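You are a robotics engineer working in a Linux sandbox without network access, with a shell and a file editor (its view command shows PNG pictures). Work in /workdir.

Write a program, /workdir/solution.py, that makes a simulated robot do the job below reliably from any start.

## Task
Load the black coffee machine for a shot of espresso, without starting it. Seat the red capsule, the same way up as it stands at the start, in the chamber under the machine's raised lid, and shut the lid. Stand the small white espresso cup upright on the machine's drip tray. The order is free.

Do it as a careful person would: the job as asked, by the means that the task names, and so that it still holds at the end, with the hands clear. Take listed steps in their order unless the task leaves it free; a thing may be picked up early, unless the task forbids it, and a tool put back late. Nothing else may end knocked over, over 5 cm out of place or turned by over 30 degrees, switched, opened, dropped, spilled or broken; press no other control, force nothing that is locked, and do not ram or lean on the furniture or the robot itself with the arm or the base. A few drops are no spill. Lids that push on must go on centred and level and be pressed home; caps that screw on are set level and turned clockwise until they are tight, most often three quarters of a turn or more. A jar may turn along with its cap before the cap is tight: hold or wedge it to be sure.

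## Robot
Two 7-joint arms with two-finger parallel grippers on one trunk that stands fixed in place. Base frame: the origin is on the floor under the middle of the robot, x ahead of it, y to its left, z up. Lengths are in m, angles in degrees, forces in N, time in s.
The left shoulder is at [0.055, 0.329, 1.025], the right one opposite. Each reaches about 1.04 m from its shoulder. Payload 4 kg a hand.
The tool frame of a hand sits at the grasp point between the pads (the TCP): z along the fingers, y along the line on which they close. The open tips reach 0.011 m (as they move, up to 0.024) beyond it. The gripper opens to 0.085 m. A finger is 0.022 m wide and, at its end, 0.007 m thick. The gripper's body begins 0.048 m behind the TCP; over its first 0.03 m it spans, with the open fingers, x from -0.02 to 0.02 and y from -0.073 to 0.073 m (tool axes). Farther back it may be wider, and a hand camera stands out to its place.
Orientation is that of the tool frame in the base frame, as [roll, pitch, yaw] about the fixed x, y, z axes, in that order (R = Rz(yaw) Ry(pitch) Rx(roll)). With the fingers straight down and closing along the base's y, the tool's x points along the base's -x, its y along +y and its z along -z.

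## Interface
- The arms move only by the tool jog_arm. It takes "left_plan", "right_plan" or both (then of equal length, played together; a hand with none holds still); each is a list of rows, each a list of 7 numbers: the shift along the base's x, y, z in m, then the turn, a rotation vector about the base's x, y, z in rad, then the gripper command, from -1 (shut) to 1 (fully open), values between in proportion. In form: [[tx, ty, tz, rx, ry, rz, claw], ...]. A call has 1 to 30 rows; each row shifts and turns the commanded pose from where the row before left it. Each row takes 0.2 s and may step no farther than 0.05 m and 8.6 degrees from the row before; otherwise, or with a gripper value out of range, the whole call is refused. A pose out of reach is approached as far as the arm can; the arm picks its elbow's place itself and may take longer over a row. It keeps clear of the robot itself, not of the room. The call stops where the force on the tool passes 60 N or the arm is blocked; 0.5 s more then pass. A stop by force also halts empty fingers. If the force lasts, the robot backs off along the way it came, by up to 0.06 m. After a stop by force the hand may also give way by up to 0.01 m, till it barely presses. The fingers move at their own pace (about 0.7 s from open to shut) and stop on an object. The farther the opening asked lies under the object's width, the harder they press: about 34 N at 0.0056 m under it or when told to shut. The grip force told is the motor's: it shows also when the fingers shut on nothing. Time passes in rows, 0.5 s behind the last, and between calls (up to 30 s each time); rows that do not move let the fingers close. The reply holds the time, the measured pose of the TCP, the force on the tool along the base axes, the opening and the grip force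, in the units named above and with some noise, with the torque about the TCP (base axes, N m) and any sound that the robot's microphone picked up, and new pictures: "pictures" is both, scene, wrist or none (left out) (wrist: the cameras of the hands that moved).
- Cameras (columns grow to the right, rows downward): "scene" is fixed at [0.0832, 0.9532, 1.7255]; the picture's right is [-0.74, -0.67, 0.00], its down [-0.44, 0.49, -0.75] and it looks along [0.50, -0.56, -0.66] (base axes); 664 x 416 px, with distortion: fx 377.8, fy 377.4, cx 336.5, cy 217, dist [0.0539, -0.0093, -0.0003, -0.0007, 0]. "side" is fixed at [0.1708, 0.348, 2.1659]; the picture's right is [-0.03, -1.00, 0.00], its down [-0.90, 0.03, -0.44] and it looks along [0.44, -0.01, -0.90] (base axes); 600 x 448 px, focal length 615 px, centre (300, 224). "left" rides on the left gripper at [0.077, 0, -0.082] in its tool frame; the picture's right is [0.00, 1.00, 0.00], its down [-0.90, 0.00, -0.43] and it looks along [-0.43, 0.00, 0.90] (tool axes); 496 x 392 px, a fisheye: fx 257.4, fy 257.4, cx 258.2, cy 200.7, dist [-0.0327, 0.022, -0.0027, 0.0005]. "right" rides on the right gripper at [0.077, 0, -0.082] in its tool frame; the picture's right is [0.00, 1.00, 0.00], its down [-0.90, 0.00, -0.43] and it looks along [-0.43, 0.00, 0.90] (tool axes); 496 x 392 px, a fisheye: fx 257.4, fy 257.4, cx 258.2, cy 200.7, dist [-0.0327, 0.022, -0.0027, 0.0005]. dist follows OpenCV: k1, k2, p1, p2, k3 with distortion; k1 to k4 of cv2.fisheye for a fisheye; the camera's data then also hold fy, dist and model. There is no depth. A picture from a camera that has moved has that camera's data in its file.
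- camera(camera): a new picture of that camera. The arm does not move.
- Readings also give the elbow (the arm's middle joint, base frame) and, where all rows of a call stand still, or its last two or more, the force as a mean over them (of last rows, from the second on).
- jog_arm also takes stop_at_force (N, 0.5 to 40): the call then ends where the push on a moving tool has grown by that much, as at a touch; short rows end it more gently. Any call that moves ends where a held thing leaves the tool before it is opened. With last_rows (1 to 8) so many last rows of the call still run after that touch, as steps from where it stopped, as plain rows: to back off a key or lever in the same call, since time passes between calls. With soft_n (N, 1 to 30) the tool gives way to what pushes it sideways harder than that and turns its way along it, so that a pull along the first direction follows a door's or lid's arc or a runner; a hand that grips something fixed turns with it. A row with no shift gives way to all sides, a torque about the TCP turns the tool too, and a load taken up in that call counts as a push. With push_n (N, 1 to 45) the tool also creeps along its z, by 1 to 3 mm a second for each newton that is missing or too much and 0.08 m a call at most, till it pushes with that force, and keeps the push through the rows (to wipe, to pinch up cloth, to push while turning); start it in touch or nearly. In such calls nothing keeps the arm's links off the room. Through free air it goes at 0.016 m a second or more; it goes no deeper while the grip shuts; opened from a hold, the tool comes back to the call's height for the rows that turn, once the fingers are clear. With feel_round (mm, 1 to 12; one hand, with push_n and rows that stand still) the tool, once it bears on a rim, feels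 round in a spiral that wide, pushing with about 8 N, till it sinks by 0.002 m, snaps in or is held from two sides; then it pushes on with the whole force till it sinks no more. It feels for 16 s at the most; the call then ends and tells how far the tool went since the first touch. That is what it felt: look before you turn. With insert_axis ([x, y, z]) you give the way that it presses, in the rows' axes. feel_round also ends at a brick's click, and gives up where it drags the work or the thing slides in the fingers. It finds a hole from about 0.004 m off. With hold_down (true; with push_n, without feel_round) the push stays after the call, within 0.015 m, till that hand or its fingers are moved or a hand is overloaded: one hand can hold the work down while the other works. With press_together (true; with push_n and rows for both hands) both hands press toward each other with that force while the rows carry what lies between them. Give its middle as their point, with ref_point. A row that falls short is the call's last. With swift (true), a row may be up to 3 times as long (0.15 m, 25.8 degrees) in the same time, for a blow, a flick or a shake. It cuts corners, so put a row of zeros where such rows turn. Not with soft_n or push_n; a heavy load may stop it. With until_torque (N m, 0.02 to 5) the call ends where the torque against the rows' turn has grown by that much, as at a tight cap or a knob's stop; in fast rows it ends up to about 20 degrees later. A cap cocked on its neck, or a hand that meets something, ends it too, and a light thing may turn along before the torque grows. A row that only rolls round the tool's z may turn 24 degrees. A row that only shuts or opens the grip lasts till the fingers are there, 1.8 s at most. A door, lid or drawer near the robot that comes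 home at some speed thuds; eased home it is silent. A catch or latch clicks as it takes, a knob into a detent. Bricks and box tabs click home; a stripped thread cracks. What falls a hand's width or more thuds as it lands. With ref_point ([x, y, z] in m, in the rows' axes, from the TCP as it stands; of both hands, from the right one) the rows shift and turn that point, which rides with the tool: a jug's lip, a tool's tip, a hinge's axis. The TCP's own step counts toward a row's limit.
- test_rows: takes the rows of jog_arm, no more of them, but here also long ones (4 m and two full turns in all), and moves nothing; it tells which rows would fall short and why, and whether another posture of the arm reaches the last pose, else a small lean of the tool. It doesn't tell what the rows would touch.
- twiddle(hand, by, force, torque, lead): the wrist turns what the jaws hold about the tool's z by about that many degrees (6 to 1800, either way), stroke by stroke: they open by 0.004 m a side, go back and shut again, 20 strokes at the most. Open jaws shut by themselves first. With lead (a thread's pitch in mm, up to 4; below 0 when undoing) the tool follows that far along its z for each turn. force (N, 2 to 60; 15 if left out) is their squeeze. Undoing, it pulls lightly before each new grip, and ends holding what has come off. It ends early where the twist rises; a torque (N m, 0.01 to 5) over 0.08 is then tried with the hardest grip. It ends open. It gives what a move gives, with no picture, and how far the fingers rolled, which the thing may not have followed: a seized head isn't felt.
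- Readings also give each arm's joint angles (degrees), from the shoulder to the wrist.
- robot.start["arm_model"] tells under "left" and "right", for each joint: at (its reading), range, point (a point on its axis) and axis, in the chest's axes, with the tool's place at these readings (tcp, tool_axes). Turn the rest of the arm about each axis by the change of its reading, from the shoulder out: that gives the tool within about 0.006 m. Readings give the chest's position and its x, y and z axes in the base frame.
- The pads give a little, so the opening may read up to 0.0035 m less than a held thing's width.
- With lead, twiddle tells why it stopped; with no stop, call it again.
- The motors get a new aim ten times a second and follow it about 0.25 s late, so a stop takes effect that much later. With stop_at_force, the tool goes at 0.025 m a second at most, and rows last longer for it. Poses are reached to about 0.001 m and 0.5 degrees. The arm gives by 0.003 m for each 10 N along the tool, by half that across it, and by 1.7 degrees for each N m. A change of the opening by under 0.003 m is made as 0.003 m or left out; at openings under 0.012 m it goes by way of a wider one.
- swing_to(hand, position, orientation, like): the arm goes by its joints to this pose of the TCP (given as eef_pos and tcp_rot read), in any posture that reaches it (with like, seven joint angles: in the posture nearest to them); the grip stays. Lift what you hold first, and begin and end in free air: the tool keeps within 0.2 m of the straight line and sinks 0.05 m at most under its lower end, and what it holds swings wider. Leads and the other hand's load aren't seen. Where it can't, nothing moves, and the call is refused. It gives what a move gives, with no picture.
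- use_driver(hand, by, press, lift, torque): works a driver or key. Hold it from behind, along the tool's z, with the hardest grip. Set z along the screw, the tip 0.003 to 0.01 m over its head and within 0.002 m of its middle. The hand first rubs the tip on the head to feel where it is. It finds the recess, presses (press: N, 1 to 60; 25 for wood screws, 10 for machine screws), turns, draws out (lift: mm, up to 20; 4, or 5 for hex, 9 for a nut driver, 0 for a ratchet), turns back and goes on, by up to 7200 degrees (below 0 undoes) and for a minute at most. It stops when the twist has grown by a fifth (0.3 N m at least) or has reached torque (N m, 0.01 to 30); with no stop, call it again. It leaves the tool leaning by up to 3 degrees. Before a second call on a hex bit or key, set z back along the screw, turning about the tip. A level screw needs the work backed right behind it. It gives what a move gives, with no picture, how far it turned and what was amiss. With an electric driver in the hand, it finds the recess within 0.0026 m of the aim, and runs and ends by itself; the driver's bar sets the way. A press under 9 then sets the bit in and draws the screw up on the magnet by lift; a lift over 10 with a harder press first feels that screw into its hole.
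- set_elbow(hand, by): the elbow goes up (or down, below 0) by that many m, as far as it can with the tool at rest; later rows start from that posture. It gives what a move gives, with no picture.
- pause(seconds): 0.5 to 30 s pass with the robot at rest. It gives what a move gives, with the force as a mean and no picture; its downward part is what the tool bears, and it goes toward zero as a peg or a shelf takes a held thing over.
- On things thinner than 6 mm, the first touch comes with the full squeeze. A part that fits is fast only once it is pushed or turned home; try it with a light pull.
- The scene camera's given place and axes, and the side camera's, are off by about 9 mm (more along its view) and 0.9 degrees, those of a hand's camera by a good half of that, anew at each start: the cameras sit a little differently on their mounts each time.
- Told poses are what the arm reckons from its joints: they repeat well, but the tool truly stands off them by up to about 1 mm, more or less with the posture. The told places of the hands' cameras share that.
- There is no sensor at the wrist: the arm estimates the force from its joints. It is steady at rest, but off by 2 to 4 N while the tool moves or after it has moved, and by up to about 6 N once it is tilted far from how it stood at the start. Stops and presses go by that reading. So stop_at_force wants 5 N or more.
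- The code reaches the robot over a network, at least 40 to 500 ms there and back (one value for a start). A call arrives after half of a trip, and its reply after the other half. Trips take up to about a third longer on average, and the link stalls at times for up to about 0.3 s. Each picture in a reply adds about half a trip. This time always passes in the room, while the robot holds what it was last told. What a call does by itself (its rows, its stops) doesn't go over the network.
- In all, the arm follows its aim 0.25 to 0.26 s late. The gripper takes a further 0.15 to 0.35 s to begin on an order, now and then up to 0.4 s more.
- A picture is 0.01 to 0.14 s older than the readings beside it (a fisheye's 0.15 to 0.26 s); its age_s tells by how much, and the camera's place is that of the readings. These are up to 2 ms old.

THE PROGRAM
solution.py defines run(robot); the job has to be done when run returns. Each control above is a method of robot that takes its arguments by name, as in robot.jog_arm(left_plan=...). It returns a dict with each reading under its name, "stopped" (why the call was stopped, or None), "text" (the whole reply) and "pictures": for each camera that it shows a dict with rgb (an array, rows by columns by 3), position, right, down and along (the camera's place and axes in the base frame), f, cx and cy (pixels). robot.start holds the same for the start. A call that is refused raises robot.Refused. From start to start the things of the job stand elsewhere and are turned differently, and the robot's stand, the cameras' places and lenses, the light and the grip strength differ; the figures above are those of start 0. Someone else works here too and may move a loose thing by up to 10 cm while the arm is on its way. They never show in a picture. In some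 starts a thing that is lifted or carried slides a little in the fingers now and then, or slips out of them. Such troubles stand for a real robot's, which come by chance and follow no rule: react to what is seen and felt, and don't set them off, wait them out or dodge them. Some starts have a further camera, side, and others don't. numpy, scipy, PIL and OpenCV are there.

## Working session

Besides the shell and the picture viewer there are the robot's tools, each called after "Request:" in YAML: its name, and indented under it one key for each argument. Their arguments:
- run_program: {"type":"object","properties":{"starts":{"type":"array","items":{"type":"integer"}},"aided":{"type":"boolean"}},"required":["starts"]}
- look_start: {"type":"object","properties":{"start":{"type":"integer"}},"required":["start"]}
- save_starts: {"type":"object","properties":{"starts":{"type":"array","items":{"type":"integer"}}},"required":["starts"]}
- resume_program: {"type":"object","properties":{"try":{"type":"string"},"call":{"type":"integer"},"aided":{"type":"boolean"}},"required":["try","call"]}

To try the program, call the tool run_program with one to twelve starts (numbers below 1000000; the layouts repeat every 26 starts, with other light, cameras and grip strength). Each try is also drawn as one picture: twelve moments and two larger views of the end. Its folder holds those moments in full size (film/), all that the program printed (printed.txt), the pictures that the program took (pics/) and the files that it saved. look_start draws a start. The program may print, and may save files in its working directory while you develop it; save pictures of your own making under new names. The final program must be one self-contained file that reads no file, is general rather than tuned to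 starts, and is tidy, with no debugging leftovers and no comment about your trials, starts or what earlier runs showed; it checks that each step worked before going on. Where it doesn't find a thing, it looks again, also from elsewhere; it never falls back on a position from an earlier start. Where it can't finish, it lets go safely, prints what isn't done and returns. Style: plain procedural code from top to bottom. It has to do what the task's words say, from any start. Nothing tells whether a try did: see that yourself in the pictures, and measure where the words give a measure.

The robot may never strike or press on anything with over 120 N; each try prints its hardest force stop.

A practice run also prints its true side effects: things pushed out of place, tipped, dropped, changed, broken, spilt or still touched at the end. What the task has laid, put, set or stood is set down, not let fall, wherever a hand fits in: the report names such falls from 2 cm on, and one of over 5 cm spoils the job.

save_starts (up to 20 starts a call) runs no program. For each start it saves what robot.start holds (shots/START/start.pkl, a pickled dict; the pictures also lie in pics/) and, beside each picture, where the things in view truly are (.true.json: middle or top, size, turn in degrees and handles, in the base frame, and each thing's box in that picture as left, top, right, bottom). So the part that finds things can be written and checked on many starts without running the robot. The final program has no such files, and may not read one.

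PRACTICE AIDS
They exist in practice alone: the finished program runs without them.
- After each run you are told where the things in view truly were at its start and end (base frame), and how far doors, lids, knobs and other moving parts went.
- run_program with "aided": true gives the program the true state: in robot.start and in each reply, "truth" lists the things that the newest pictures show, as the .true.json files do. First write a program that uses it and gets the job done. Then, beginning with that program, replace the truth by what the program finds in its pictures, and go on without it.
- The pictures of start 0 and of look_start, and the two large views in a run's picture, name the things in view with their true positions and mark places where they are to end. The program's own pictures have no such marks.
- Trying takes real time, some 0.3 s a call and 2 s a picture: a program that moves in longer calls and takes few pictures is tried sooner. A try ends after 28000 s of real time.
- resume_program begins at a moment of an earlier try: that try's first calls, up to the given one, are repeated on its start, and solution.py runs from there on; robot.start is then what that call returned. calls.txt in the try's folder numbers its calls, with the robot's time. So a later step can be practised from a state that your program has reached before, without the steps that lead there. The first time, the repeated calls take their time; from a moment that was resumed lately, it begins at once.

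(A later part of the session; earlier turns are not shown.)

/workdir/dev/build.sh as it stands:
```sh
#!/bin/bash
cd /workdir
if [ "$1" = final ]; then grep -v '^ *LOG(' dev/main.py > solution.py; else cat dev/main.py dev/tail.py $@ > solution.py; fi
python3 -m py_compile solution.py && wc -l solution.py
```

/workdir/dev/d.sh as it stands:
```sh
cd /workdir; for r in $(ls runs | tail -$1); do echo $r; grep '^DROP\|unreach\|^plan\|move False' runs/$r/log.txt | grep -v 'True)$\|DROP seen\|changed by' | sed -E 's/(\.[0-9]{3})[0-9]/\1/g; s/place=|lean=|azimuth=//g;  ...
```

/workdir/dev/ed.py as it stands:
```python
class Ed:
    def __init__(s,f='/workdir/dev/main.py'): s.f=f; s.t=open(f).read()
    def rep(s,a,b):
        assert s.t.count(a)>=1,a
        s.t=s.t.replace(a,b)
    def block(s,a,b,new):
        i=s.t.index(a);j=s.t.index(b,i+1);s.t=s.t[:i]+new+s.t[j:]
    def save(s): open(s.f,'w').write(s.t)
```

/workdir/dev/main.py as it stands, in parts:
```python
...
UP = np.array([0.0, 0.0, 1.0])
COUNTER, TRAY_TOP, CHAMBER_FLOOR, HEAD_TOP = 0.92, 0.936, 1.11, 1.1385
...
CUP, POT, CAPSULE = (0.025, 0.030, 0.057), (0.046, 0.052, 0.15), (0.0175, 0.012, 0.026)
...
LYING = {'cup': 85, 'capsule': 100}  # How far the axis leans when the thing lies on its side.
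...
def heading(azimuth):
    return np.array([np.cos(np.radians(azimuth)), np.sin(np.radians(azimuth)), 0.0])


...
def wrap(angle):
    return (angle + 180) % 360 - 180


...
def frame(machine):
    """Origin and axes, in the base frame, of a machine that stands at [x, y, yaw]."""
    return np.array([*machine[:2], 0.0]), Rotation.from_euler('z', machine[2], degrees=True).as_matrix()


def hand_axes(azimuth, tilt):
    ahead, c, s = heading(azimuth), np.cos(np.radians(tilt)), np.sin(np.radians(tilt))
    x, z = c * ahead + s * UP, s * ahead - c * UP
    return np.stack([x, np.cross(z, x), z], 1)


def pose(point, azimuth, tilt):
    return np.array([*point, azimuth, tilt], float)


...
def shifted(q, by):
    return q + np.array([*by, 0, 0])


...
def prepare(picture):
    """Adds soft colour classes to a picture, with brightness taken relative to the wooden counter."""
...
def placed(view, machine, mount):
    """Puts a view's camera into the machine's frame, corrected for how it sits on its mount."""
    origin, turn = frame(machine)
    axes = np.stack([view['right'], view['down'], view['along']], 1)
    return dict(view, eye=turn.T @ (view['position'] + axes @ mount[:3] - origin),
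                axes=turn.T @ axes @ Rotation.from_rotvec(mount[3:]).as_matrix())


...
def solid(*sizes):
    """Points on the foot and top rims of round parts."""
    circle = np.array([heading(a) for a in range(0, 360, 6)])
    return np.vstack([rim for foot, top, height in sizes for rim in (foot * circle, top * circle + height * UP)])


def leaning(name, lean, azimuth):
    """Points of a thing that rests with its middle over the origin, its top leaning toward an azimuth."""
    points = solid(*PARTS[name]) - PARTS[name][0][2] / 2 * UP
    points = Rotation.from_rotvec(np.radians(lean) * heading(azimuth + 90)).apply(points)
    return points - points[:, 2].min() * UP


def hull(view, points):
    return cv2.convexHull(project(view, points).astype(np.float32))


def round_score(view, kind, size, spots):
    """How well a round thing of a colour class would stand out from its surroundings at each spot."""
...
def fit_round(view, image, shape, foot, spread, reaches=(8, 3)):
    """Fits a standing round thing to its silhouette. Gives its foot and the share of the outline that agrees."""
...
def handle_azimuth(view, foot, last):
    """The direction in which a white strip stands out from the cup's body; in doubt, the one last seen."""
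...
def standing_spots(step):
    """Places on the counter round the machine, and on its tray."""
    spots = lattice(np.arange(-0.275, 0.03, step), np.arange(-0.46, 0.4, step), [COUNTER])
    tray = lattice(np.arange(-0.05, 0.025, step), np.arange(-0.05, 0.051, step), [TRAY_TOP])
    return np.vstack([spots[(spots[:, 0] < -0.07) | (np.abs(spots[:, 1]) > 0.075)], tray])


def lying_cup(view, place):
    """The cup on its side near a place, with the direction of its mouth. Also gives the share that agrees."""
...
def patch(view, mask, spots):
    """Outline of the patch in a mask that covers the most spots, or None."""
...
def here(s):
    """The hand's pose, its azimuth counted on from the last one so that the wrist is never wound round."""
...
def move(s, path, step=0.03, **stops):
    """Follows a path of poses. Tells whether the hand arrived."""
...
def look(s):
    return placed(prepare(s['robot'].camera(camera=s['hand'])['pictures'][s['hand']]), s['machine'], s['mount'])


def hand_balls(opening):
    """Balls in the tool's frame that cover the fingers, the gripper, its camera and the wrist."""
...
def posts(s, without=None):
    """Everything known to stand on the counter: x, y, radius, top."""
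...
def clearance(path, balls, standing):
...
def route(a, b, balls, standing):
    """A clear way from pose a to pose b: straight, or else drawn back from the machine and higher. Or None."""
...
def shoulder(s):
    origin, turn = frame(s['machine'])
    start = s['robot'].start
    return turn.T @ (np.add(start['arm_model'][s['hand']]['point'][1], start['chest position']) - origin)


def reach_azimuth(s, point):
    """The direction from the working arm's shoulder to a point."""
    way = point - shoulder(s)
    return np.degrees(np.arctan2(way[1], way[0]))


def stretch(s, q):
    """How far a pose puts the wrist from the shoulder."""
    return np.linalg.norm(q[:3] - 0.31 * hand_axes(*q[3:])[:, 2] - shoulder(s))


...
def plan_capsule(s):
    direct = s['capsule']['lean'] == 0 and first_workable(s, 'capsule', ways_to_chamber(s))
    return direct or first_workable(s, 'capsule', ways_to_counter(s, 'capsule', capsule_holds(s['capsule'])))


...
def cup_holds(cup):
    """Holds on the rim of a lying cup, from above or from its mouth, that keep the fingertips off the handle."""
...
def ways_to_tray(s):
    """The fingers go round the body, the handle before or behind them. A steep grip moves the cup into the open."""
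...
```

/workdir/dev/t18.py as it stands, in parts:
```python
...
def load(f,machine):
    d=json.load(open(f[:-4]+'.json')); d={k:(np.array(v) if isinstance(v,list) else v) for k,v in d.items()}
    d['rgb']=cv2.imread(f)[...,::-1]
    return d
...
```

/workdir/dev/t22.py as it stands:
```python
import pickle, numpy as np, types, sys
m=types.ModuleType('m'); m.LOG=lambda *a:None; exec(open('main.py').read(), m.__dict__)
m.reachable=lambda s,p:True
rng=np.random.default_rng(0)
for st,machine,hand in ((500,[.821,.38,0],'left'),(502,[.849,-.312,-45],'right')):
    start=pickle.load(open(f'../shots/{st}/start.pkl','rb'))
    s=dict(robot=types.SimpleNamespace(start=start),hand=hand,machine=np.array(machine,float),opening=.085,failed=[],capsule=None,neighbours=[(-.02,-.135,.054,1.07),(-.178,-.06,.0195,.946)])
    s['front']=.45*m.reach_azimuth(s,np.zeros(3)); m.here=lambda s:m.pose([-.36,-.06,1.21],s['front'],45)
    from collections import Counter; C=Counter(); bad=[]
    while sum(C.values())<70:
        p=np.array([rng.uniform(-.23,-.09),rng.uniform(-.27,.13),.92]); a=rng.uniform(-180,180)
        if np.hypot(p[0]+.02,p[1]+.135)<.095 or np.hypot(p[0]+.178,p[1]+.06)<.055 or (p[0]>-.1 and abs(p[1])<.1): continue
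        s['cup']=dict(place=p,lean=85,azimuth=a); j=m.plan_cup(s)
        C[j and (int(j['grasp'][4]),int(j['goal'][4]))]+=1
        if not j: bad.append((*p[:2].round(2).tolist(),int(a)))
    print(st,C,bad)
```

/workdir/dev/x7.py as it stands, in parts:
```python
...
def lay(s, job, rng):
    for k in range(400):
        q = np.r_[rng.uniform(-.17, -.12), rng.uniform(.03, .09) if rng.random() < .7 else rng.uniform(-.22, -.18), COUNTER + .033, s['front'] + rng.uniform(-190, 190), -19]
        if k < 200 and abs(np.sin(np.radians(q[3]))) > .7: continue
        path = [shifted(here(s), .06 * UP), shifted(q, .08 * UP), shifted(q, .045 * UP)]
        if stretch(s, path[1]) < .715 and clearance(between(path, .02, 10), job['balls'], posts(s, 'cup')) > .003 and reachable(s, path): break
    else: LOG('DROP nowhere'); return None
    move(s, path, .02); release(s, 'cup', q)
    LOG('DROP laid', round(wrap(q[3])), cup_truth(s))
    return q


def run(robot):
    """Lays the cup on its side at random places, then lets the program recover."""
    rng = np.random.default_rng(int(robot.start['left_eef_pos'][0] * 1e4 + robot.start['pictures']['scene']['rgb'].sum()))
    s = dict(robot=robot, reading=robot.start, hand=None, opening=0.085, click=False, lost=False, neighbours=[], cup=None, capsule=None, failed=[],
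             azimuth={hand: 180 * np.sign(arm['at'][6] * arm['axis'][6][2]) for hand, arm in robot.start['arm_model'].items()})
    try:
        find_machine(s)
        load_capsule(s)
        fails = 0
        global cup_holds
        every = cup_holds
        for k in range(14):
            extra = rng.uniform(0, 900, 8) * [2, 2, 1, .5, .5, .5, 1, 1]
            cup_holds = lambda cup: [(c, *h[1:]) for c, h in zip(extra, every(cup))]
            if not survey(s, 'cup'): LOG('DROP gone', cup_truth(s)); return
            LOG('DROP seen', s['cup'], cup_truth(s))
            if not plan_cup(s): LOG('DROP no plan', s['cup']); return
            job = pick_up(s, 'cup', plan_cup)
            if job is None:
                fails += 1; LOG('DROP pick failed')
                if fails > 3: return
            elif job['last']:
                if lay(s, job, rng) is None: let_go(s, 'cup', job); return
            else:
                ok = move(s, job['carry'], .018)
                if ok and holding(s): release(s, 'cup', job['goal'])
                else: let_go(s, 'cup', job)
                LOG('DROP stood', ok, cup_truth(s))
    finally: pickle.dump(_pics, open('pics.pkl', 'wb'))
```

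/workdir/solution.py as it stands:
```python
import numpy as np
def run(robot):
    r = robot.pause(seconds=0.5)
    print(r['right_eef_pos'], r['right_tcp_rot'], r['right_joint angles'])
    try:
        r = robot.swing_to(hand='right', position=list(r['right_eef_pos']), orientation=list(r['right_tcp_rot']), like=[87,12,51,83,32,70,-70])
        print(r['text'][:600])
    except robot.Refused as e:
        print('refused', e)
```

```bash
cd /workdir/dev && cat > t23.py <<'EOF'
import pickle, numpy as np, glob, types, cv2, time
m=types.ModuleType('m'); L=[]; m.LOG=lambda *a:L.append(a); exec(open('main.py').read(), m.__dict__)
ims=[]
for f in ('038_start505','038_start507'):
    P=pickle.load(open(f'../runs/{f}/pics.pkl','rb')); n=0
    for i,p in enumerate(P):
        t=[t for t in p['truth'] if t[0]=='cup' and t[3]==19]
        if not t or n>=8: continue
        n+=1
        v=m.placed(m.prepare(p['pic']),p['machine'],p['mount']); g=np.r_[t[0][1][:2],.92]
        foot,ag=m.fit_round(v,v['blue'],m.solid(m.CUP),g,[.01,.01,1e-5])
        R=[(*m.fit_round(v,v['blue'],m.leaning('cup',19,a),foot,[.01,.01,1e-5],(16,6,3))[::-1],a) for a in range(-180,180,10)]
        R.sort(key=lambda r:-r[0]); print(f[9:],i,p['here'][2:].round(2).tolist(),t[0][2],foot[:2].round(3),round(ag,2),int(m.handle_azimuth(v,foot,None)),[(round(float(r[0]),2),r[2]) for r in R[:5]],R[0][1][:2].round(3))
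        im=cv2.resize(p['pic']['rgb'].copy(),None,fx=2,fy=2); h=m.hull(v,m.leaning('cup',19,R[0][2])+R[0][1]); cv2.polylines(im,[((h+.5)*2).astype(np.int32)],True,(255,0,0),1)
        c=np.clip((h.mean((0,1))*2).astype(int),0,[990,780]); im=np.pad(im,((160,160),(160,160),(0,0))); ims.append(cv2.resize(im[c[1]:c[1]+320,c[0]:c[0]+320],(220,220)))
cv2.imwrite('z.png',np.vstack([np.hstack(ims[:8]),np.hstack(ims[8:])])[...,::-1])
EOF
python3 t23.py
```

```text
505 12 [1.21, 19.8, 45.1] -47 [-0.09  -0.206] 0.9 61 [(0.98, -60), (0.98, -50), (0.98, -40), (0.94, -30), (0.9, -70)] [-0.093 -0.203]
505 13 [1.03, 16.31, 24.8] -47 [-0.092 -0.208] 0.73 -46 [(0.85, -40), (0.85, -30), (0.83, -50), (0.83, 90), (0.79, 100)] [-0.097 -0.203]
505 14 [1.02, -1.5, 25.3] -47 [-0.092 -0.209] 0.81 -46 [(0.96, -40), (0.96, -30), (0.96, 70), (0.92, -50), (0.9, -20)] [-0.096 -0.204]
505 15 [0.98, -1.4, 25.2] -47 [-0.095 -0.208] 0.52 -45 [(0.79, -50), (0.79, -40), (0.77, -60), (0.69, -70), (0.67, 40)] [-0.096 -0.203]
505 16 [1.02, -1.42, 24.8] -47 [-0.092 -0.208] 0.79 -46 [(0.98, -40), (0.94, -30), (0.94, 70), (0.92, -50), (0.88, 80)] [-0.096 -0.203]
505 17 [1.02, -1.42, 24.8] -47 [-0.092 -0.208] 0.81 -46 [(0.94, -40), (0.92, -50), (0.9, -30), (0.9, 70), (0.85, 80)] [-0.096 -0.203]
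505 18 [0.98, -1.9, 25.2] -47 [-0.094 -0.207] 0.54 -45 [(0.83, -60), (0.83, -50), (0.81, -40), (0.71, -70), (0.71, 60)] [-0.094 -0.201]
505 19 [1.03, -1.52, 24.8] -47 [-0.091 -0.208] 0.81 -46 [(0.94, -50), (0.94, -40), (0.92, 60), (0.92, 70), (0.85, -30)] [-0.095 -0.203]
507 33 [1.21, 20.64, 45.0] 138 [-0.144 -0.158] 0.69 141 [(0.94, 150), (0.92, 130), (0.92, 140), (0.81, 160), (0.77, 170)] [-0.145 -0.158]
507 34 [1.03, -9.0, 65.9] 138 [-0.144 -0.157] 0.67 141 [(0.98, -150), (0.98, 130), (0.96, 120), (0.96, 140), (0.92, -160)] [-0.142 -0.152]
507 35 [0.97, -8.99, 65.9] 138 [-0.143 -0.158] 0.5 135 [(0.75, 110), (0.65, 120), (0.6, -140), (0.58, -170), (0.58, 100)] [-0.146 -0.162]
507 36 [1.03, -8.95, 66.11] 138 [-0.145 -0.157] 0.69 142 [(0.98, 130), (0.96, 120), (0.96, 140), (0.94, -140), (0.92, -150)] [-0.144 -0.161]
507 37 [1.02, -38.97, 65.7] 138 [-0.145 -0.159] 0.6 136 [(0.98, -180), (0.98, 90), (0.98, 100), (0.98, 110), (0.98, 120)] [-0.141 -0.156]
507 38 [0.98, -38.86, 66.1] 138 [-0.144 -0.16 ] 0.48 139 [(0.9, 90), (0.81, -170), (0.81, 100), (0.75, -180), (0.69, -160)] [-0.148 -0.163]
507 39 [1.02, -38.96, 66.0] 138 [-0.145 -0.16 ] 0.58 138 [(0.98, 100), (0.98, 110), (0.98, 120), (0.98, 160), (0.98, 170)] [-0.147 -0.163]
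507 40 [1.03, 92.69, 66.2] 138 [-0.139 -0.163] 0.31 139 [(0.81, 140), (0.71, 130), (0.65, 150), (0.52, 160), (0.5, 120)] [-0.143 -0.16 ]
```

View /workdir/dev/z.png

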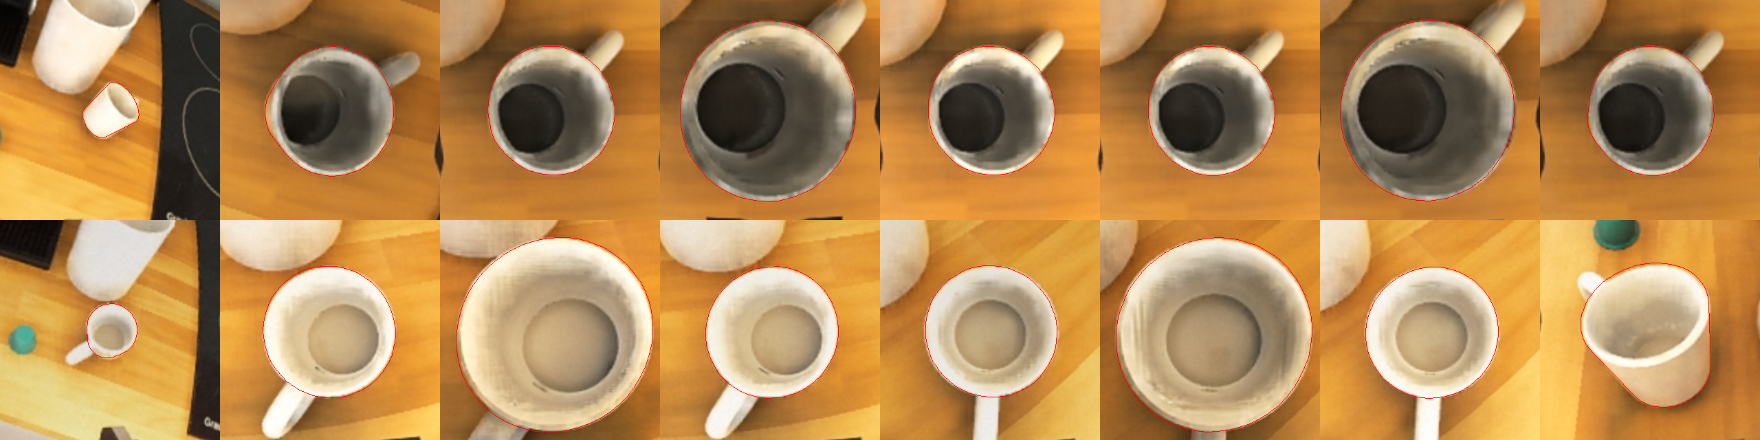

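```bash
cd /workdir/dev && cat > /tmp/e4.py <<'EOF'
from ed import Ed
e=Ed()
e.rep("""  # How far the axis leans when the thing lies on its side.
""","""  # How far the axis leans when the thing lies on its side.
PROPPED = 19                         # How far the cup leans when it rests on its handle.
ON_SURFACE = [0.01, 0.01, 1e-5]      # How freely a thing's place is fitted when its height is known.
""")
e.block("def lying_cup(view, place):","def patch(",'''def lying_cup(view, place):
    """The cup on its side near a place, with the direction of its mouth. Also gives the share that agrees."""
    azimuth, lean = 0, LYING['cup']
    for turns in (np.arange(-180, 180, 10), np.array([0, -3, 3, -6, 6])):
        fits = [(*fit_round(view, view['blue'], leaning('cup', lean, a), place, ON_SURFACE, (16, 6, 3)), a)
                for a in azimuth + turns]
        place, agree, azimuth = max(fits, key=lambda fit: fit[1])
    return dict(place=place, lean=lean, azimuth=wrap(azimuth)), agree


def find_cup(view, last=None):
    """The cup with its lean and its handle's direction, or None. In doubt it stands, unless just seen fallen."""
    spots = standing_spots(0.003)
    score, guesses = round_score(view, 'white', CUP, spots), [last['place']] if last else []
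    for _ in range(4):
        guesses.append(spots[score.argmax()])
        score = score * (np.linalg.norm(spots - guesses[-1], axis=1) > 0.02)
    fits = [fit_round(view, view['blue'], solid(CUP), guess, ON_SURFACE) for guess in guesses]
    foot, agree = max(fits, key=lambda fit: fit[1])
    unmoved = last and np.linalg.norm(foot - last['place']) < 0.006
    handle = handle_azimuth(view, foot, last['azimuth'] if unmoved else None)
    rated = [(dict(place=foot, lean=0, azimuth=handle), agree)]
    if agree < 0.85:
        place, agree = fit_round(view, view['blue'], leaning('cup', PROPPED, handle), foot, ON_SURFACE)
        fallen = [(dict(place=place, lean=PROPPED, azimuth=handle), agree), *(lying_cup(view, g) for g in guesses[:2])]
        rated += [(cup, agree + (0.2 if last and last['lean'] == cup['lean'] else -0.13)) for cup, agree in fallen]
    cup, agree = max(rated, key=lambda fit: fit[1])
    LOG('cup', cup, [round(fit[1], 2) for fit in rated])
    return cup if agree >= 0.55 else None


''')
e.block("        foot, lean = s['cup']['place'], s['cup']['lean']","    if s['capsule'] and without",'''        foot = s['cup']['place']
        handle = foot + 0.05 * heading(s['cup']['azimuth'])
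        upright = [(*foot[:2], CUP[1], foot[2] + CUP[2]), (*handle[:2], 0.017, foot[2] + 0.05)]
        known += [(*foot[:2], 0.066, foot[2] + 0.062)] if s['cup']['lean'] else upright
''')
e.block("def travel(s, goal):","def shoulder(s):",'''def swing(s, goal, **posture):
    """Goes to a pose by the arm's joints. Only for high in free air, before the counter's edge."""
    origin, turn = frame(s['machine'])
    point = origin + turn @ goal[:3]
    angles = Rotation.from_matrix(turn @ hand_axes(*goal[3:])).as_euler('xyz', degrees=True)
    try:
        s['reading'] = s['robot'].swing_to(hand=s['hand'], position=point.tolist(), orientation=angles.tolist(),
                                           **posture)
    except s['robot'].Refused:
        return False
    s['azimuth'][s['hand']] = goal[3] + s['machine'][2]
    return not s['reading']['stopped']


def travel(s, goal):
    """Takes the empty hand to a pose high in free air, changing the arm's posture if that is needed."""
    way = route(here(s), goal, hand_balls(s['opening']), posts(s))
    if way is None:
        return False
    if move(s, way):
        return True
    return not s['reading']['stopped'] and here(s)[0] < -0.28 and here(s)[2] > 1.15 and swing(s, goal)


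def unflip_wrist(s):
    """Goes back to the posture that the arm first had at this pose, if a wide turn has bent the wrist over."""
    joints = list(s['reading'][s['hand'] + '_joint angles'])
    s['posture'] = s['posture'] or joints
    if joints[5] * s['posture'][5] < 0:
        swing(s, here(s), like=s['posture'])
        LOG('unflipped', joints, s['reading'][s['hand'] + '_joint angles'])


''')
e.rep("""        if i == 0:
            view = look(s)""","""        if i == 0:
            unflip_wrist(s)
            view = look(s)""")
e.rep("failed=[], neighbours=[], cup=None, capsule=None,","posture=None, failed=[], neighbours=[], cup=None, capsule=None,")
e.rep("        clear = min(room, clearance(ending[:1], balls, others)) > 0.003\n",
"        room_to_open = room if last else clearance(ending[-1:], empty, others)\n        clear = min(room, room_to_open, clearance(ending[:1], balls, others)) > 0.003\n")
e.block("def cup_holds(cup):","def ways_to_tray(",'''def cup_holds(cup):
    """Holds for a fallen cup. One on its side is taken by the rim, which keeps the fingertips off the handle."""
    face, tip, corner, towards = [0, 0, 0.005], [0, 0, 0.014], [-0.004, 0, 0.012], cup['azimuth']
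    if cup['lean'] == PROPPED:
        return [(0, 0.05, face, towards + turn, tilt, tilt + PROPPED * np.cos(np.radians(turn)))
                for turn in (-35, 0, 35, 145, 180, 215) for tilt in (20, 50)]
    return [(0, 0.055, tip, towards, -10, 75), (20, 0.055, tip, towards, 5, 75), (90, 0.055, corner, towards, 20, 77),
            (0, 0.057, corner, towards + 180, 68, -17), (20, 0.057, corner, towards + 180, 68, -2),
            (90, 0.057, corner, towards + 180, 45, -15),
            (300, 0.055, corner, towards, 40, 40), (300, 0.055, corner, towards + 180, 30, 30)]


''')
e.save()
EOF
PYTHONPATH=. python3 /tmp/e4.py && sed -i "s/cup=None, capsule=None, failed=\[\],/cup=None, capsule=None, failed=[], posture=None,/" x5.py x7.py && cat > t20.py <<'EOF'
import pickle, numpy as np, glob, types, time, sys
from multiprocessing import Pool
m=types.ModuleType('m'); L=[]; m.LOG=lambda *a:L.append(a); exec(open('main.py').read(), m.__dict__)
m.lying_cup=lambda v,p:(dict(place=p,lean=85,azimuth=0),0)
def one(f):
    out=[]
    try: P=pickle.load(open(f,'rb'))
    except Exception: return out
    for i,p in enumerate(P):
        if p['tag'] not in ('survey','look_for','stand_cup','pick_up'): continue
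        v=m.placed(m.prepare(p['pic']),p['machine'],p['mount']); L.clear(); t=time.time()
        r=m.find_cup(v); t=time.time()-t
        out.append((f[8:20],i,p['tag'],L[0][2],r,p['here']))
    return out
if __name__=='__main__':
    fs=[f for f in sorted(glob.glob('../runs/0[23]*/pics.pkl')) if int(f[8:11])<36]
    with Pool(2) as pool: R=sum(pool.map(one,fs),[])
    pickle.dump(R,open('t20.pkl','wb'))
    print(len(fs),len(R),sum(r[4] is not None for r in R))
    for r in R:
        if r[4] and (r[4]['lean'] or len(r[3])>1 and r[3][1]>r[3][0]-.08): print(r[:3],np.array(r[3][:2]),r[4]['place'].round(3),r[4]['lean'],int(r[4]['azimuth']),r[5].round(2).tolist())
EOF
time OMP_NUM_THREADS=1 OPENBLAS_NUM_THREADS=1 python3 t20.py
```

```text
46 813 527
real	1m25.954s
user	2m19.857s
sys	0m9.220s
```

```bash
cd /workdir/dev && python3 - <<'EOF'
t=open('x7.py').read()
t=t.replace("""    for k in range(400):
""","""    prop = rng.random() < .5
    for k in range(400):
""")
t=t.replace("""        path = [shifted(here(s), .06 * UP)""","""        if prop: q[2:] = COUNTER + .063, s['front'] + rng.uniform(-70, 70), 36
        path = [shifted(here(s), .06 * UP)""")
t=t.replace("shifted(q, .08 * UP), shifted(q, .045 * UP)]","shifted(q, .08 * UP), shifted(q, (.02 if prop else .045) * UP)]")
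t=t.replace("if stretch(s, path[1]) < .715 and","if stretch(s, path[1]) < .715 and clearance([q], hand_balls(.085), posts(s, 'cup')) > .003 and")
t=t.replace("""            extra = rng.uniform(0, 900, 8) * [2, 2, 1, .5, .5, .5, 1, 1]
            cup_holds = lambda cup: [(c, *h[1:]) for c, h in zip(extra, every(cup))]
""","""            extra = rng.uniform(0, 200, 12)
            cup_holds = lambda cup: [(c + h[0], *h[1:]) for c, h in zip(extra, every(cup))]
""")
open('x7.py','w').write(t)
EOF
sed -i "s/grep '^DROP\\\\|unreach/grep '^DROP\\\\|^unfl\\\\|unreach/" d.sh; cat d.sh; cd .. && bash dev/build.sh dev/x7.py
```

```text
cd /workdir; for r in $(ls runs | tail -$1); do echo $r; grep '^DROP\|^unfl\|unreach\|^plan\|move False' runs/$r/log.txt | grep -v 'True)$\|DROP seen\|changed by' | sed -E 's/(\.[0-9]{3})[0-9]/\1/g; s/place=|lean=|azimuth=//g; s/from \[.*\] ->/->/' | cut -c1-135| uniq -c -w 13 | cut -c5- ; done
1214 solution.py
```

Request:
run_program:
  starts: [505,509,507,510]
  aided: true

```text
start 505: the program ran to its end; ended at 164 s after 100 calls; force stops 0; side effects: espresso cup tipped; espresso cup was dropped, not set down; espresso cup was let fall 9 cm into its place; picture: runs/040_start505/film.png
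truly, at the start (base frame, m): coffee capsule middle [0.784, -0.185, 0.933], turned 167.0 degrees; capsule chamber top [0.814, -0.347, 1.11], turned -45.0 degrees; capsule lid middle [0.839, -0.372, 1.195], turned to 62.0 degrees (shut 0.0, open 80.0); espresso cup middle [0.575, -0.385, 0.949], turned -61.0 degrees; coffee machine drip tray top [0.808, -0.341, 0.936], turned -45.0 degrees; hob power key middle [0.339, -0.544, 0.926], slid to -0.0 (shut 0.0, open 0.002); hob minus key middle [0.31, -0.572, 0.926], slid to -0.0 (shut 0.0, open 0.002); oven mode dial middle [0.338, -0.459, 0.82], turned to 0.0 degrees (shut 0.0, open 270.0); coffee capsule middle [0.647, -0.265, 0.933], turned -45.0 degrees; hob plus key middle [0.282, -0.6, 0.926], slid to -0.0 (shut 0.0, open 0.002); used capsule pot middle [0.704, -0.428, 0.995], turned -45.0 degrees; hob one zone key middle [0.24, -0.643, 0.926], slid to -0.0 (shut 0.0, open 0.002); hob two zone key middle [0.211, -0.671, 0.926], slid to -0.0 (shut 0.0, open 0.002)
truly, at the end (base frame, m): coffee capsule middle [0.814, -0.347, 1.123], turned 163.0 degrees; capsule chamber top [0.814, -0.347, 1.11], turned -45.0 degrees; capsule lid middle [0.839, -0.372, 1.195], turned to 62.0 degrees (shut 0.0, open 80.0); espresso cup middle [0.729, -0.16, 0.94], turned -17.0 degrees; coffee machine drip tray top [0.808, -0.341, 0.936], turned -45.0 degrees; coffee capsule middle [0.647, -0.265, 0.933], turned -45.0 degrees; used capsule pot middle [0.704, -0.428, 0.995], turned -45.0 degrees; microwave power dial middle [0.945, -0.13, 1.114], turned to 180.0 degrees (shut 0.0, open 180.0)
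truly, parts that move: capsule lid turns from 0 (shut) to 80 (open) degrees: 62 at the start, 62 to 62 on the way, 62 at the end; hob power key slides from 0 (shut) to 2 (open) mm: -0 at the start, -0 to -0 on the way, -0 at the end; hob minus key slides from 0 (shut) to 2 (open) mm: -0 at the start, -0 to -0 on the way, -0 at the end; oven mode dial turns from 0 (shut) to 270 (open) degrees: 0 at the start, 0 to 0 on the way, 0 at the end; hob plus key slides from 0 (shut) to 2 (open) mm: -0 at the start, -0 to -0 on the way, -0 at the end; hob one zone key slides from 0 (shut) to 2 (open) mm: -0 at the start, -0 to -0 on the way, -0 at the end; hob two zone key slides from 0 (shut) to 2 (open) mm: -0 at the start, -0 to -0 on the way, -0 at the end; microwave power dial turns from 0 (shut) to 180 (open) degrees: 180 at the start, 180 to 180 on the way, 180 at the end
The capsule is not in the hand; looking for it again.

start 509: the program ran to its end; ended at 243 s after 114 calls; force stops 0; side effects: espresso cup tipped; picture: runs/040_start509/film.png
truly, at the start (base frame, m): coffee capsule middle [0.675, -0.204, 0.933], turned -114.0 degrees; capsule chamber top [0.779, -0.383, 1.11], turned -45.0 degrees; capsule lid middle [0.804, -0.408, 1.195], turned to 62.0 degrees (shut 0.0, open 80.0); espresso cup middle [0.528, -0.515, 0.949], turned -74.0 degrees; coffee machine drip tray top [0.772, -0.376, 0.936], turned -45.0 degrees; coffee capsule middle [0.612, -0.301, 0.933], turned -45.0 degrees; hob power key middle [0.303, -0.579, 0.926], slid to -0.0 (shut 0.0, open 0.002); used capsule pot middle [0.668, -0.463, 0.995], turned -45.0 degrees; hob minus key middle [0.275, -0.607, 0.926], slid to -0.0 (shut 0.0, open 0.002); oven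 mode dial middle [0.303, -0.494, 0.82], turned to 0.0 degrees (shut 0.0, open 270.0); hob plus key middle [0.247, -0.636, 0.926], slid to -0.0 (shut 0.0, open 0.002); hob one zone key middle [0.204, -0.678, 0.926], slid to -0.0 (shut 0.0, open 0.002); kitchen roll middle [0.728, -0.587, 1.04], turned -45.0 degrees
truly, at the end (base frame, m): coffee capsule middle [0.779, -0.384, 1.123], turned -124.0 degrees; capsule chamber top [0.779, -0.383, 1.11], turned -45.0 degrees; capsule lid middle [0.804, -0.408, 1.195], turned to 62.0 degrees (shut 0.0, open 80.0); espresso cup middle [0.726, -0.155, 0.94], turned -12.0 degrees; coffee machine drip tray top [0.772, -0.376, 0.936], turned -45.0 degrees; coffee capsule middle [0.612, -0.301, 0.933], turned -45.0 degrees; used capsule pot middle [0.668, -0.463, 0.995], turned -45.0 degrees; microwave power dial middle [0.91, -0.165, 1.114], turned to 180.0 degrees (shut 0.0, open 180.0)
truly, parts that move: capsule lid turns from 0 (shut) to 80 (open) degrees: 62 at the start, 62 to 62 on the way, 62 at the end; hob power key slides from 0 (shut) to 2 (open) mm: -0 at the start, -0 to -0 on the way, -0 at the end; hob minus key slides from 0 (shut) to 2 (open) mm: -0 at the start, -0 to -0 on the way, -0 at the end; oven mode dial turns from 0 (shut) to 270 (open) degrees: 0 at the start, 0 to 0 on the way, 0 at the end; hob plus key slides from 0 (shut) to 2 (open) mm: -0 at the start, -0 to -0 on the way, -0 at the end; hob one zone key slides from 0 (shut) to 2 (open) mm: -0 at the start, -0 to -0 on the way, -0 at the end; microwave power dial turns from 0 (shut) to 180 (open) degrees: 180 at the start, 180 to 180 on the way, 180 at the end; microwave timer dial turns from 0 (shut) to 300 (open) degrees: -0 at the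 start, -0 to -0 on the way, -0 at the end
The cup is not in the hand; looking for it again.

start 507: the program ran to its end; ended at 396 s after 227 calls; force stops 0; side effects: espresso cup tipped; picture: runs/040_start507/film.png
truly, at the start (base frame, m): coffee capsule middle [0.805, -0.114, 0.933], turned -70.0 degrees; capsule chamber top [0.849, -0.312, 1.11], turned -45.0 degrees; capsule lid middle [0.874, -0.337, 1.195], turned to 62.0 degrees (shut 0.0, open 80.0); espresso cup middle [0.509, -0.35, 0.949], turned 2.0 degrees; coffee machine drip tray top [0.843, -0.305, 0.936], turned -45.0 degrees; hob power key middle [0.374, -0.508, 0.926], slid to -0.0 (shut 0.0, open 0.002); hob minus key middle [0.346, -0.537, 0.926], slid to -0.0 (shut 0.0, open 0.002); hob plus key middle [0.317, -0.565, 0.926], slid to -0.0 (shut 0.0, open 0.002); oven mode dial middle [0.374, -0.423, 0.82], turned to 0.0 degrees (shut 0.0, open 270.0); hob one zone key middle [0.275, -0.607, 0.926], slid to -0.0 (shut 0.0, open 0.002); coffee capsule middle [0.682, -0.23, 0.933], turned -45.0 degrees; hob two zone key middle [0.247, -0.636, 0.926], slid to -0.0 (shut 0.0, open 0.002); used capsule pot middle [0.739, -0.392, 0.995], turned -45.0 degrees; hob three zone key middle [0.218, -0.664, 0.926], slid to -0.0 (shut 0.0, open 0.002); hob four zone key middle [0.19, -0.692, 0.926], slid to -0.0 (shut 0.0, open 0.002)
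truly, at the end (base frame, m): coffee capsule middle [0.849, -0.312, 1.123], turned -88.0 degrees; capsule chamber top [0.849, -0.312, 1.11], turned -45.0 degrees; capsule lid middle [0.874, -0.337, 1.195], turned to 62.0 degrees (shut 0.0, open 80.0); espresso cup middle [0.672, -0.158, 0.94], turned 107.0 degrees; coffee machine drip tray top [0.843, -0.305, 0.936], turned -45.0 degrees; coffee capsule middle [0.682, -0.23, 0.933], turned -45.0 degrees; used capsule pot middle [0.739, -0.392, 0.995], turned -45.0 degrees; microwave power dial middle [0.981, -0.095, 1.114], turned to 180.0 degrees (shut 0.0, open 180.0)
truly, parts that move: capsule lid turns from 0 (shut) to 80 (open) degrees: 62 at the start, 62 to 62 on the way, 62 at the end; hob power key slides from 0 (shut) to 2 (open) mm: -0 at the start, -0 to -0 on the way, -0 at the end; hob minus key slides from 0 (shut) to 2 (open) mm: -0 at the start, -0 to -0 on the way, -0 at the end; hob plus key slides from 0 (shut) to 2 (open) mm: -0 at the start, -0 to -0 on the way, -0 at the end; oven mode dial turns from 0 (shut) to 270 (open) degrees: 0 at the start, 0 to 0 on the way, 0 at the end; hob one zone key slides from 0 (shut) to 2 (open) mm: -0 at the start, -0 to -0 on the way, -0 at the end; hob two zone key slides from 0 (shut) to 2 (open) mm: -0 at the start, -0 to -0 on the way, -0 at the end; hob three zone key slides from 0 (shut) to 2 (open) mm: -0 at the start, -0 to -0 on the way, -0 at the end

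start 510: the program ran to its end; ended at 526 s after 253 calls; force stops 0; side effects: espresso cup tipped; picture: runs/040_start510/film.png
truly, at the start (base frame, m): coffee capsule middle [0.715, 0.467, 0.933], turned -119.0 degrees; capsule chamber top [0.821, 0.33, 1.11], turned 0.0 degrees; capsule lid middle [0.857, 0.33, 1.195], turned to 62.0 degrees (shut 0.0, open 80.0); espresso cup middle [0.626, 0.175, 0.949], turned 5.0 degrees; coffee machine drip tray top [0.812, 0.33, 0.936], turned 0.0 degrees; hob two zone key middle [0.624, -0.325, 0.926], slid to -0.0 (shut 0.0, open 0.002); hob three zone key middle [0.624, -0.365, 0.926], slid to -0.0 (shut 0.0, open 0.002); hob one zone key middle [0.624, -0.285, 0.926], slid to -0.0 (shut 0.0, open 0.002); hob four zone key middle [0.624, -0.405, 0.926], slid to -0.0 (shut 0.0, open 0.002); hob plus key middle [0.624, -0.225, 0.926], slid to -0.0 (shut 0.0, open 0.002); coffee capsule middle [0.645, 0.27, 0.933], turned 0.0 degrees; hob minus key middle [0.624, -0.185, 0.926], slid to -0.0 (shut 0.0, open 0.002); oven temperature dial middle [0.564, -0.425, 0.82], turned to 0.0 degrees (shut 0.0, open 260.0); hob power key middle [0.624, -0.145, 0.926], slid to -0.0 (shut 0.0, open 0.002); oven mode dial middle [0.564, -0.085, 0.82], turned to 0.0 degrees (shut 0.0, open 270.0)
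truly, at the end (base frame, m): coffee capsule middle [0.82, 0.327, 1.123], turned -130.0 degrees; capsule chamber top [0.821, 0.33, 1.11], turned 0.0 degrees; capsule lid middle [0.857, 0.33, 1.195], turned to 62.0 degrees (shut 0.0, open 80.0); espresso cup middle [0.749, 0.133, 0.94], turned 127.0 degrees; coffee machine drip tray top [0.812, 0.33, 0.936], turned 0.0 degrees; hob two zone key middle [0.624, -0.325, 0.926], slid to -0.0 (shut 0.0, open 0.002); hob three zone key middle [0.624, -0.365, 0.926], slid to -0.0 (shut 0.0, open 0.002); hob one zone key middle [0.624, -0.285, 0.926], slid to -0.0 (shut 0.0, open 0.002); hob four zone key middle [0.624, -0.405, 0.926], slid to -0.0 (shut 0.0, open 0.002); coffee capsule middle [0.645, 0.27, 0.933], turned 0.0 degrees; hob plus key middle [0.624, -0.225, 0.926], slid to -0.0 (shut 0.0, open 0.002); hob minus key middle [0.624, -0.185, 0.926], slid to -0.0 (shut 0.0, open 0.002); oven temperature dial middle [0.564, -0.425, 0.82], turned to 0.0 degrees (shut 0.0, open 260.0); hob power key middle [0.624, -0.145, 0.926], slid to -0.0 (shut 0.0, open 0.002); used capsule pot middle [0.8, 0.195, 0.995], turned 0.0 degrees; microwave power dial middle [0.76, 0.576, 1.114], turned to 180.0 degrees (shut 0.0, open 180.0)
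truly, parts that move: capsule lid turns from 0 (shut) to 80 (open) degrees: 62 at the start, 62 to 62 on the way, 62 at the end; hob two zone key slides from 0 (shut) to 2 (open) mm: -0 at the start, -0 to -0 on the way, -0 at the end; hob three zone key slides from 0 (shut) to 2 (open) mm: -0 at the start, -0 to -0 on the way, -0 at the end; hob one zone key slides from 0 (shut) to 2 (open) mm: -0 at the start, -0 to -0 on the way, -0 at the end; hob four zone key slides from 0 (shut) to 2 (open) mm: -0 at the start, -0 to -0 on the way, -0 at the end; hob plus key slides from 0 (shut) to 2 (open) mm: -0 at the start, -0 to -0 on the way, -0 at the end; hob minus key slides from 0 (shut) to 2 (open) mm: -0 at the start, -0 to -0 on the way, -0 at the end; oven temperature dial turns from 0 (shut) to 260 (open) degrees: 0 at the start, 0 to 0 on the way, 0 at the end
```

```bash
cd /workdir && bash dev/d.sh 4
```

```text
040_start505
  1   move False [-0.061,-0.004,1.183,19.633,57.0] err [-76.5,40.2,-103.6,0.1,-0.1] 9 (right hand): the held thing left the tool; the comma
  1 DROP laid 27 ([-0.133,0.07,0.949] 0)
  1 DROP laid 76 ([-0.158,0.032,0.949] 0)
  2   move False [-0.137,-0.205,1.003,24.214,36.0] err [-29.4,188.0,73.0,-8.0,25.4] 6 (right hand): the held thing left the tool; the comma
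  1 DROP laid 24 ([-0.194,0.073,0.94] 85)
  1 DROP no plan {[-0.207,0.063,0.92] 85 114}
040_start507
  1   unreachable [-0.164,0.030,0.998,-164.427,-19.0]
  1 DROP laid -144 ([-0.143,-0.203,0.94] 85)
  1 plan cup {[-0.156,-0.192,0.92] 85 -130} ([-0.178,-0.218,0.961,50.0,45.0] [-0.153,-0.247,0.987,20.730,-15.0] False)
  1 DROP stood True ([-0.139,-0.267,0.948] 19)
  1 plan cup {[-0.137,-0.249,0.92] 19 -103.5} ([-0.141,-0.259,0.978,41.5,50.0] [-0.162,0.059,0.974,20.730,34.436] False)
  1 DROP stood True ([-0.17,0.048,0.949] 0)
  1   unreachable [-0.157,-0.218,0.998,-162.422,-19.0]
  1 DROP laid -20 ([-0.176,-0.25,0.94] 85)
  1 plan cup {[-0.176,-0.231,0.92] 85 0} ([-0.147,-0.231,0.963,0.0,-10.0] [-0.172,0.055,0.978,20.730,75.0] False)
  1 DROP stood True ([-0.146,0.048,0.949] 0)
  1 DROP laid 50 ([-0.159,0.017,0.949] 0)
  1 DROP laid 41 ([-0.17,0.068,0.949] 0)
  1   unreachable [-0.151,-0.213,0.998,-151.632,-19.0]
  1 DROP laid -39 ([-0.213,-0.156,0.949] 0)
  1 DROP laid 25 ([-0.235,-0.009,0.94] 85)
  1 plan cup {[-0.222,-0.019,0.92] 85 -130} ([-0.247,-0.048,0.958,50.0,68.0] [-0.155,-0.248,0.988,20.730,-2.0] False)
  1 DROP stood True ([-0.162,-0.23,0.949] 0)
  1 DROP laid 31 ([-0.234,-0.017,0.94] 85)
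  1 DROP no plan {[-0.220,-0.026,0.92] 85 -123}
040_start509
  1   unreachable [-0.148,0.077,0.998,-155.401,-19.0]
  1 DROP laid -136 ([-0.101,0.086,0.948] 19)
  3 plan cup {[-0.097,0.068,0.92] 19 109.5} ([-0.100,0.071,0.978,74.5,50.0] [-0.164,0.058,0.972,18.280,65.563] False)
  1 DROP stood True ([-0.148,0.065,0.949] 0)
  2   move False [-0.162,-0.196,0.998,-40.445,-19.0] err [1.7,246.8,73.9,58.2,84.9] 4 (right hand): the held thing left the tool; the comma
  1 DROP laid -40 ([-0.189,0.106,0.94] 85)
  1 plan cup {[-0.203,0.098,0.92] 85 113} ([-0.213,0.121,0.963,113.0,5.0] [-0.172,0.055,0.978,18.280,75.0] False)
  1   move False [-0.213,0.122,1.007,113.0,5.0] err [0.4,-0.4,-0.6,0.0,-0.1] 6 (right hand): the held thing left the tool; the comma [18,57
  1 DROP pick failed
  1 DROP no plan {[-0.212,0.114,0.92] 85 117}
040_start510
  1 DROP laid -1 ([-0.15,0.046,0.949] 0)
  1   move False [-0.167,0.036,1.018,-0.5,66.0] err [1.1,0.9,-41.7,-0.2,-0.2]  [163,-28,174,130,-165,44,176] (2.2 0.2 0.1) 0.059 103.0 
  1 DROP pick failed
  1 DROP laid 156 ([-0.123,0.05,0.94] 85)
  1 plan cup {[-0.117,0.065,0.92] 85 150} ([-0.146,0.082,0.961,-30.0,45.0] [-0.203,0.06,0.987,0.110,-15.0] False)
  1 DROP stood True ([-0.194,0.037,0.948] 19)
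  2 plan cup {[-0.185,0.051,0.92] 19 -121.5} ([-0.193,0.044,0.978,23.5,50.0] [-0.162,0.06,0.974,0.110,34.436] False)
  1 DROP stood True ([-0.178,0.059,0.949] 0)
  1 DROP laid 141 ([-0.155,0.018,0.94] 85)
  1 plan cup {[-0.144,0.031,0.92] 85 137} ([-0.172,0.057,0.958,-43.0,68.0] [-0.155,0.06,0.988,0.110,-2.0] False)
  1 DROP stood True ([-0.153,0.043,0.949] 0)
  1 DROP laid -41 ([-0.21,0.102,0.94] 85)
  1 plan cup {[-0.195,0.108,0.92] 85 113} ([-0.204,0.131,0.963,113.0,5.0] [-0.173,0.06,0.978,0.110,75.0] False)
  1 DROP stood True ([-0.169,0.075,0.949] 0)
  2   unreachable [-0.125,0.083,1.003,-24.863,36.0]
  1 DROP laid 8 ([-0.168,-0.184,0.948] 19)
  1 plan cup {[-0.179,-0.195,0.92] 19 52.5} ([-0.176,-0.190,0.980,17.5,20.0] [-0.162,0.06,0.974,0.110,35.563] False)
  1 DROP stood True ([-0.145,0.063,0.949] 0)
  1 DROP laid 171 ([-0.072,-0.197,0.94] 85)
  1 unflipped (-80.5 -38.4 -39.0 106.1 126.0 -70.3 -136.9) (6.5 -17.0 -7.5 106.7 11.3 46.8 -19.2)
  1 DROP no plan {[-0.060,-0.211,0.92] 85 40}
```

```bash
cd /workdir/dev && cat > /tmp/e5.py <<'EOF'
from ed import Ed
e=Ed()
e.rep("abs(wound) < (250 if tilt <= 5 else 100):","abs(wound) < np.interp(tilt, [5, 57], [250, 100]):")
e.save()
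EOF
PYTHONPATH=. python3 /tmp/e5.py && python3 t22.py && cat > t24.py <<'EOF'
import pickle, numpy as np, types, sys
for f in ('main_v034.py','main.py'):
  m=types.ModuleType('m'); m.LOG=lambda *a:None; exec(open(f).read(), m.__dict__)
  m.reachable=lambda s,p:True
  rng=np.random.default_rng(0)
  for st,machine,hand in ((500,[.821,.38,0],'left'),(502,[.849,-.312,-45],'right')):
    start=pickle.load(open(f'../shots/{st}/start.pkl','rb'))
    s=dict(robot=types.SimpleNamespace(start=start),hand=hand,machine=np.array(machine,float),opening=.06,failed=[],capsule=None,neighbours=[(-.02,-.135,.054,1.07),(-.178,-.06,.0195,.946)])
    s['front']=.45*m.reach_azimuth(s,np.zeros(3)); m.here=lambda s:m.pose([-.36,-.06,1.21],s['front'],45)
    from collections import Counter; C=Counter(); bad=[]
    while sum(C.values())<80:
        p=np.array([rng.uniform(-.23,-.09),rng.uniform(-.05,.17),.92]); a=rng.uniform(-180,180)
        s['cup']=dict(place=np.array([rng.uniform(-.22,-.1),rng.uniform(-.27,-.17),.92]),lean=0,azimuth=rng.uniform(-180,180))
        if np.hypot(p[0]+.178,p[1]+.06)<.04: continue
        s['capsule']=dict(place=p,lean=100,azimuth=a); j=m.plan_capsule(s)
        C[j and (int(j['grasp'][4]),int(j['goal'][4]))]+=1
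        if not j: bad.append((*p[:2].round(2).tolist(),int(a)))
    print(f,st,C,bad)
EOF
python3 t24.py; cd .. && bash dev/build.sh dev/x5.py
```

```text
500 Counter({(68, -2): 26, (-10, 75): 19, (5, 75): 7, None: 6, (20, 77): 5, (40, 40): 4, (45, -15): 3}) [(-0.11, -0.26, 82), (-0.14, -0.12, 178), (-0.1, -0.22, 82), (-0.11, -0.08, -96), (-0.2, -0.0, -109), (-0.14, -0.14, 75)]
502 Counter({(-10, 75): 20, (68, -17): 16, None: 13, (20, 77): 10, (40, 40): 6, (45, -15): 4, (30, 30): 1}) [(-0.1, -0.08, 130), (-0.13, -0.15, 96), (-0.12, -0.09, 31), (-0.14, -0.12, -61), (-0.1, -0.19, 4), (-0.12, -0.05, -99), (-0.17, 0.13, 152), (-0.11, 0.06, -39), (-0.11, -0.02, -51), (-0.15, -0.12, 44), (-0.15, -0.13, -70), (-0.11, 0.11, -85), (-0.12, -0.02, -63)]
main_v034.py 500 Counter({(-10, 63): 28, (60, -10): 25, (25, 25): 12, (5, 66): 7, (15, 70): 7, (55, 55): 1}) []
main_v034.py 502 Counter({None: 49, (15, 70): 8, (-10, 63): 7, (5, 66): 6, (25, 25): 5, (60, -10): 3, (55, 55): 2}) [(-0.15, 0.08, 39), (-0.15, 0.06, 119), (-0.17, 0.12, 0), (-0.11, 0.02, 2), (-0.21, -0.03, 12), (-0.1, 0.04, -41), (-0.22, 0.02, 153), (-0.12, 0.06, 75), (-0.21, 0.1, -177), (-0.21, 0.11, 60), (-0.19, 0.16, -170), (-0.12, 0.05, 135), (-0.11, 0.15, -152), (-0.09, -0.03, 101), (-0.15, 0.12, -60), (-0.12, 0.05, 173), (-0.13, 0.04, 0), (-0.15, 0.08, 129), (-0.1, 0.11, 148), (-0.21, 0.09, -82), (-0.11, -0.02, 6), (-0.13, 0.07, 172), (-0.2, 0.12, -82), (-0.23, 0.17, 114), (-0.09, 0.15, -75), (-0.12, -0.01, -73), (-0.1, 0.03, -24), (-0.17, 0.17, 129), (-0.12, -0.03, -43), (-0.2, 0.05, 177), (-0.19, 0.13, 51), (-0.2, 0.12, -174), (-0.16, 0.07, -74), (-0.12, 0.02, 128), (-0.11, 0.14, 17), (-0.11, 0.12, -92), (-0.1, 0.14, 12), (-0.13, 0.14, 27), (-0.18, 0.14, 1), (-0.16, 0.14, -115), (-0.1, 0.07, 151), (-0.15, -0.01,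 -40), (-0.1, 0.02, -25), (-0.19, 0.11, 16), (-0.14, -0.03, 97), (-0.16, 0.1, -46), (-0.13, 0.07, 115), (-0.15, 0.12, 76), (-0.13, 0.03, 147)]
main.py 500 Counter({(-10, 63): 28, (60, -10): 25, (25, 25): 12, (5, 66): 7, (15, 70): 7, (55, 55): 1}) []
main.py 502 Counter({None: 49, (15, 70): 8, (-10, 63): 7, (5, 66): 6, (25, 25): 5, (60, -10): 3, (55, 55): 2}) [(-0.15, 0.08, 39), (-0.15, 0.06, 119), (-0.17, 0.12, 0), (-0.11, 0.02, 2), (-0.21, -0.03, 12), (-0.1, 0.04, -41), (-0.22, 0.02, 153), (-0.12, 0.06, 75), (-0.21, 0.1, -177), (-0.21, 0.11, 60), (-0.19, 0.16, -170), (-0.12, 0.05, 135), (-0.11, 0.15, -152), (-0.09, -0.03, 101), (-0.15, 0.12, -60), (-0.12, 0.05, 173), (-0.13, 0.04, 0), (-0.15, 0.08, 129), (-0.1, 0.11, 148), (-0.21, 0.09, -82), (-0.11, -0.02, 6), (-0.13, 0.07, 172), (-0.2, 0.12, -82), (-0.23, 0.17, 114), (-0.09, 0.15, -75), (-0.12, -0.01, -73), (-0.1, 0.03, -24), (-0.17, 0.17, 129), (-0.12, -0.03, -43), (-0.2, 0.05, 177), (-0.19, 0.13, 51), (-0.2, 0.12, -174), (-0.16, 0.07, -74), (-0.12, 0.02, 128), (-0.11, 0.14, 17), (-0.11, 0.12, -92), (-0.1, 0.14, 12), (-0.13, 0.14, 27), (-0.18, 0.14, 1), (-0.16, 0.14, -115), (-0.1, 0.07, 151), (-0.15, -0.01, -40), (-0.1, 0.02, -25), (-0.19, 0.11, 16), (-0.14, -0.03, 97), (-0.16, 0.1, -46), (-0.13, 0.07, 115), (-0.15, 0.12, 76), (-0.13, 0.03, 147)]
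1205 solution.py
```

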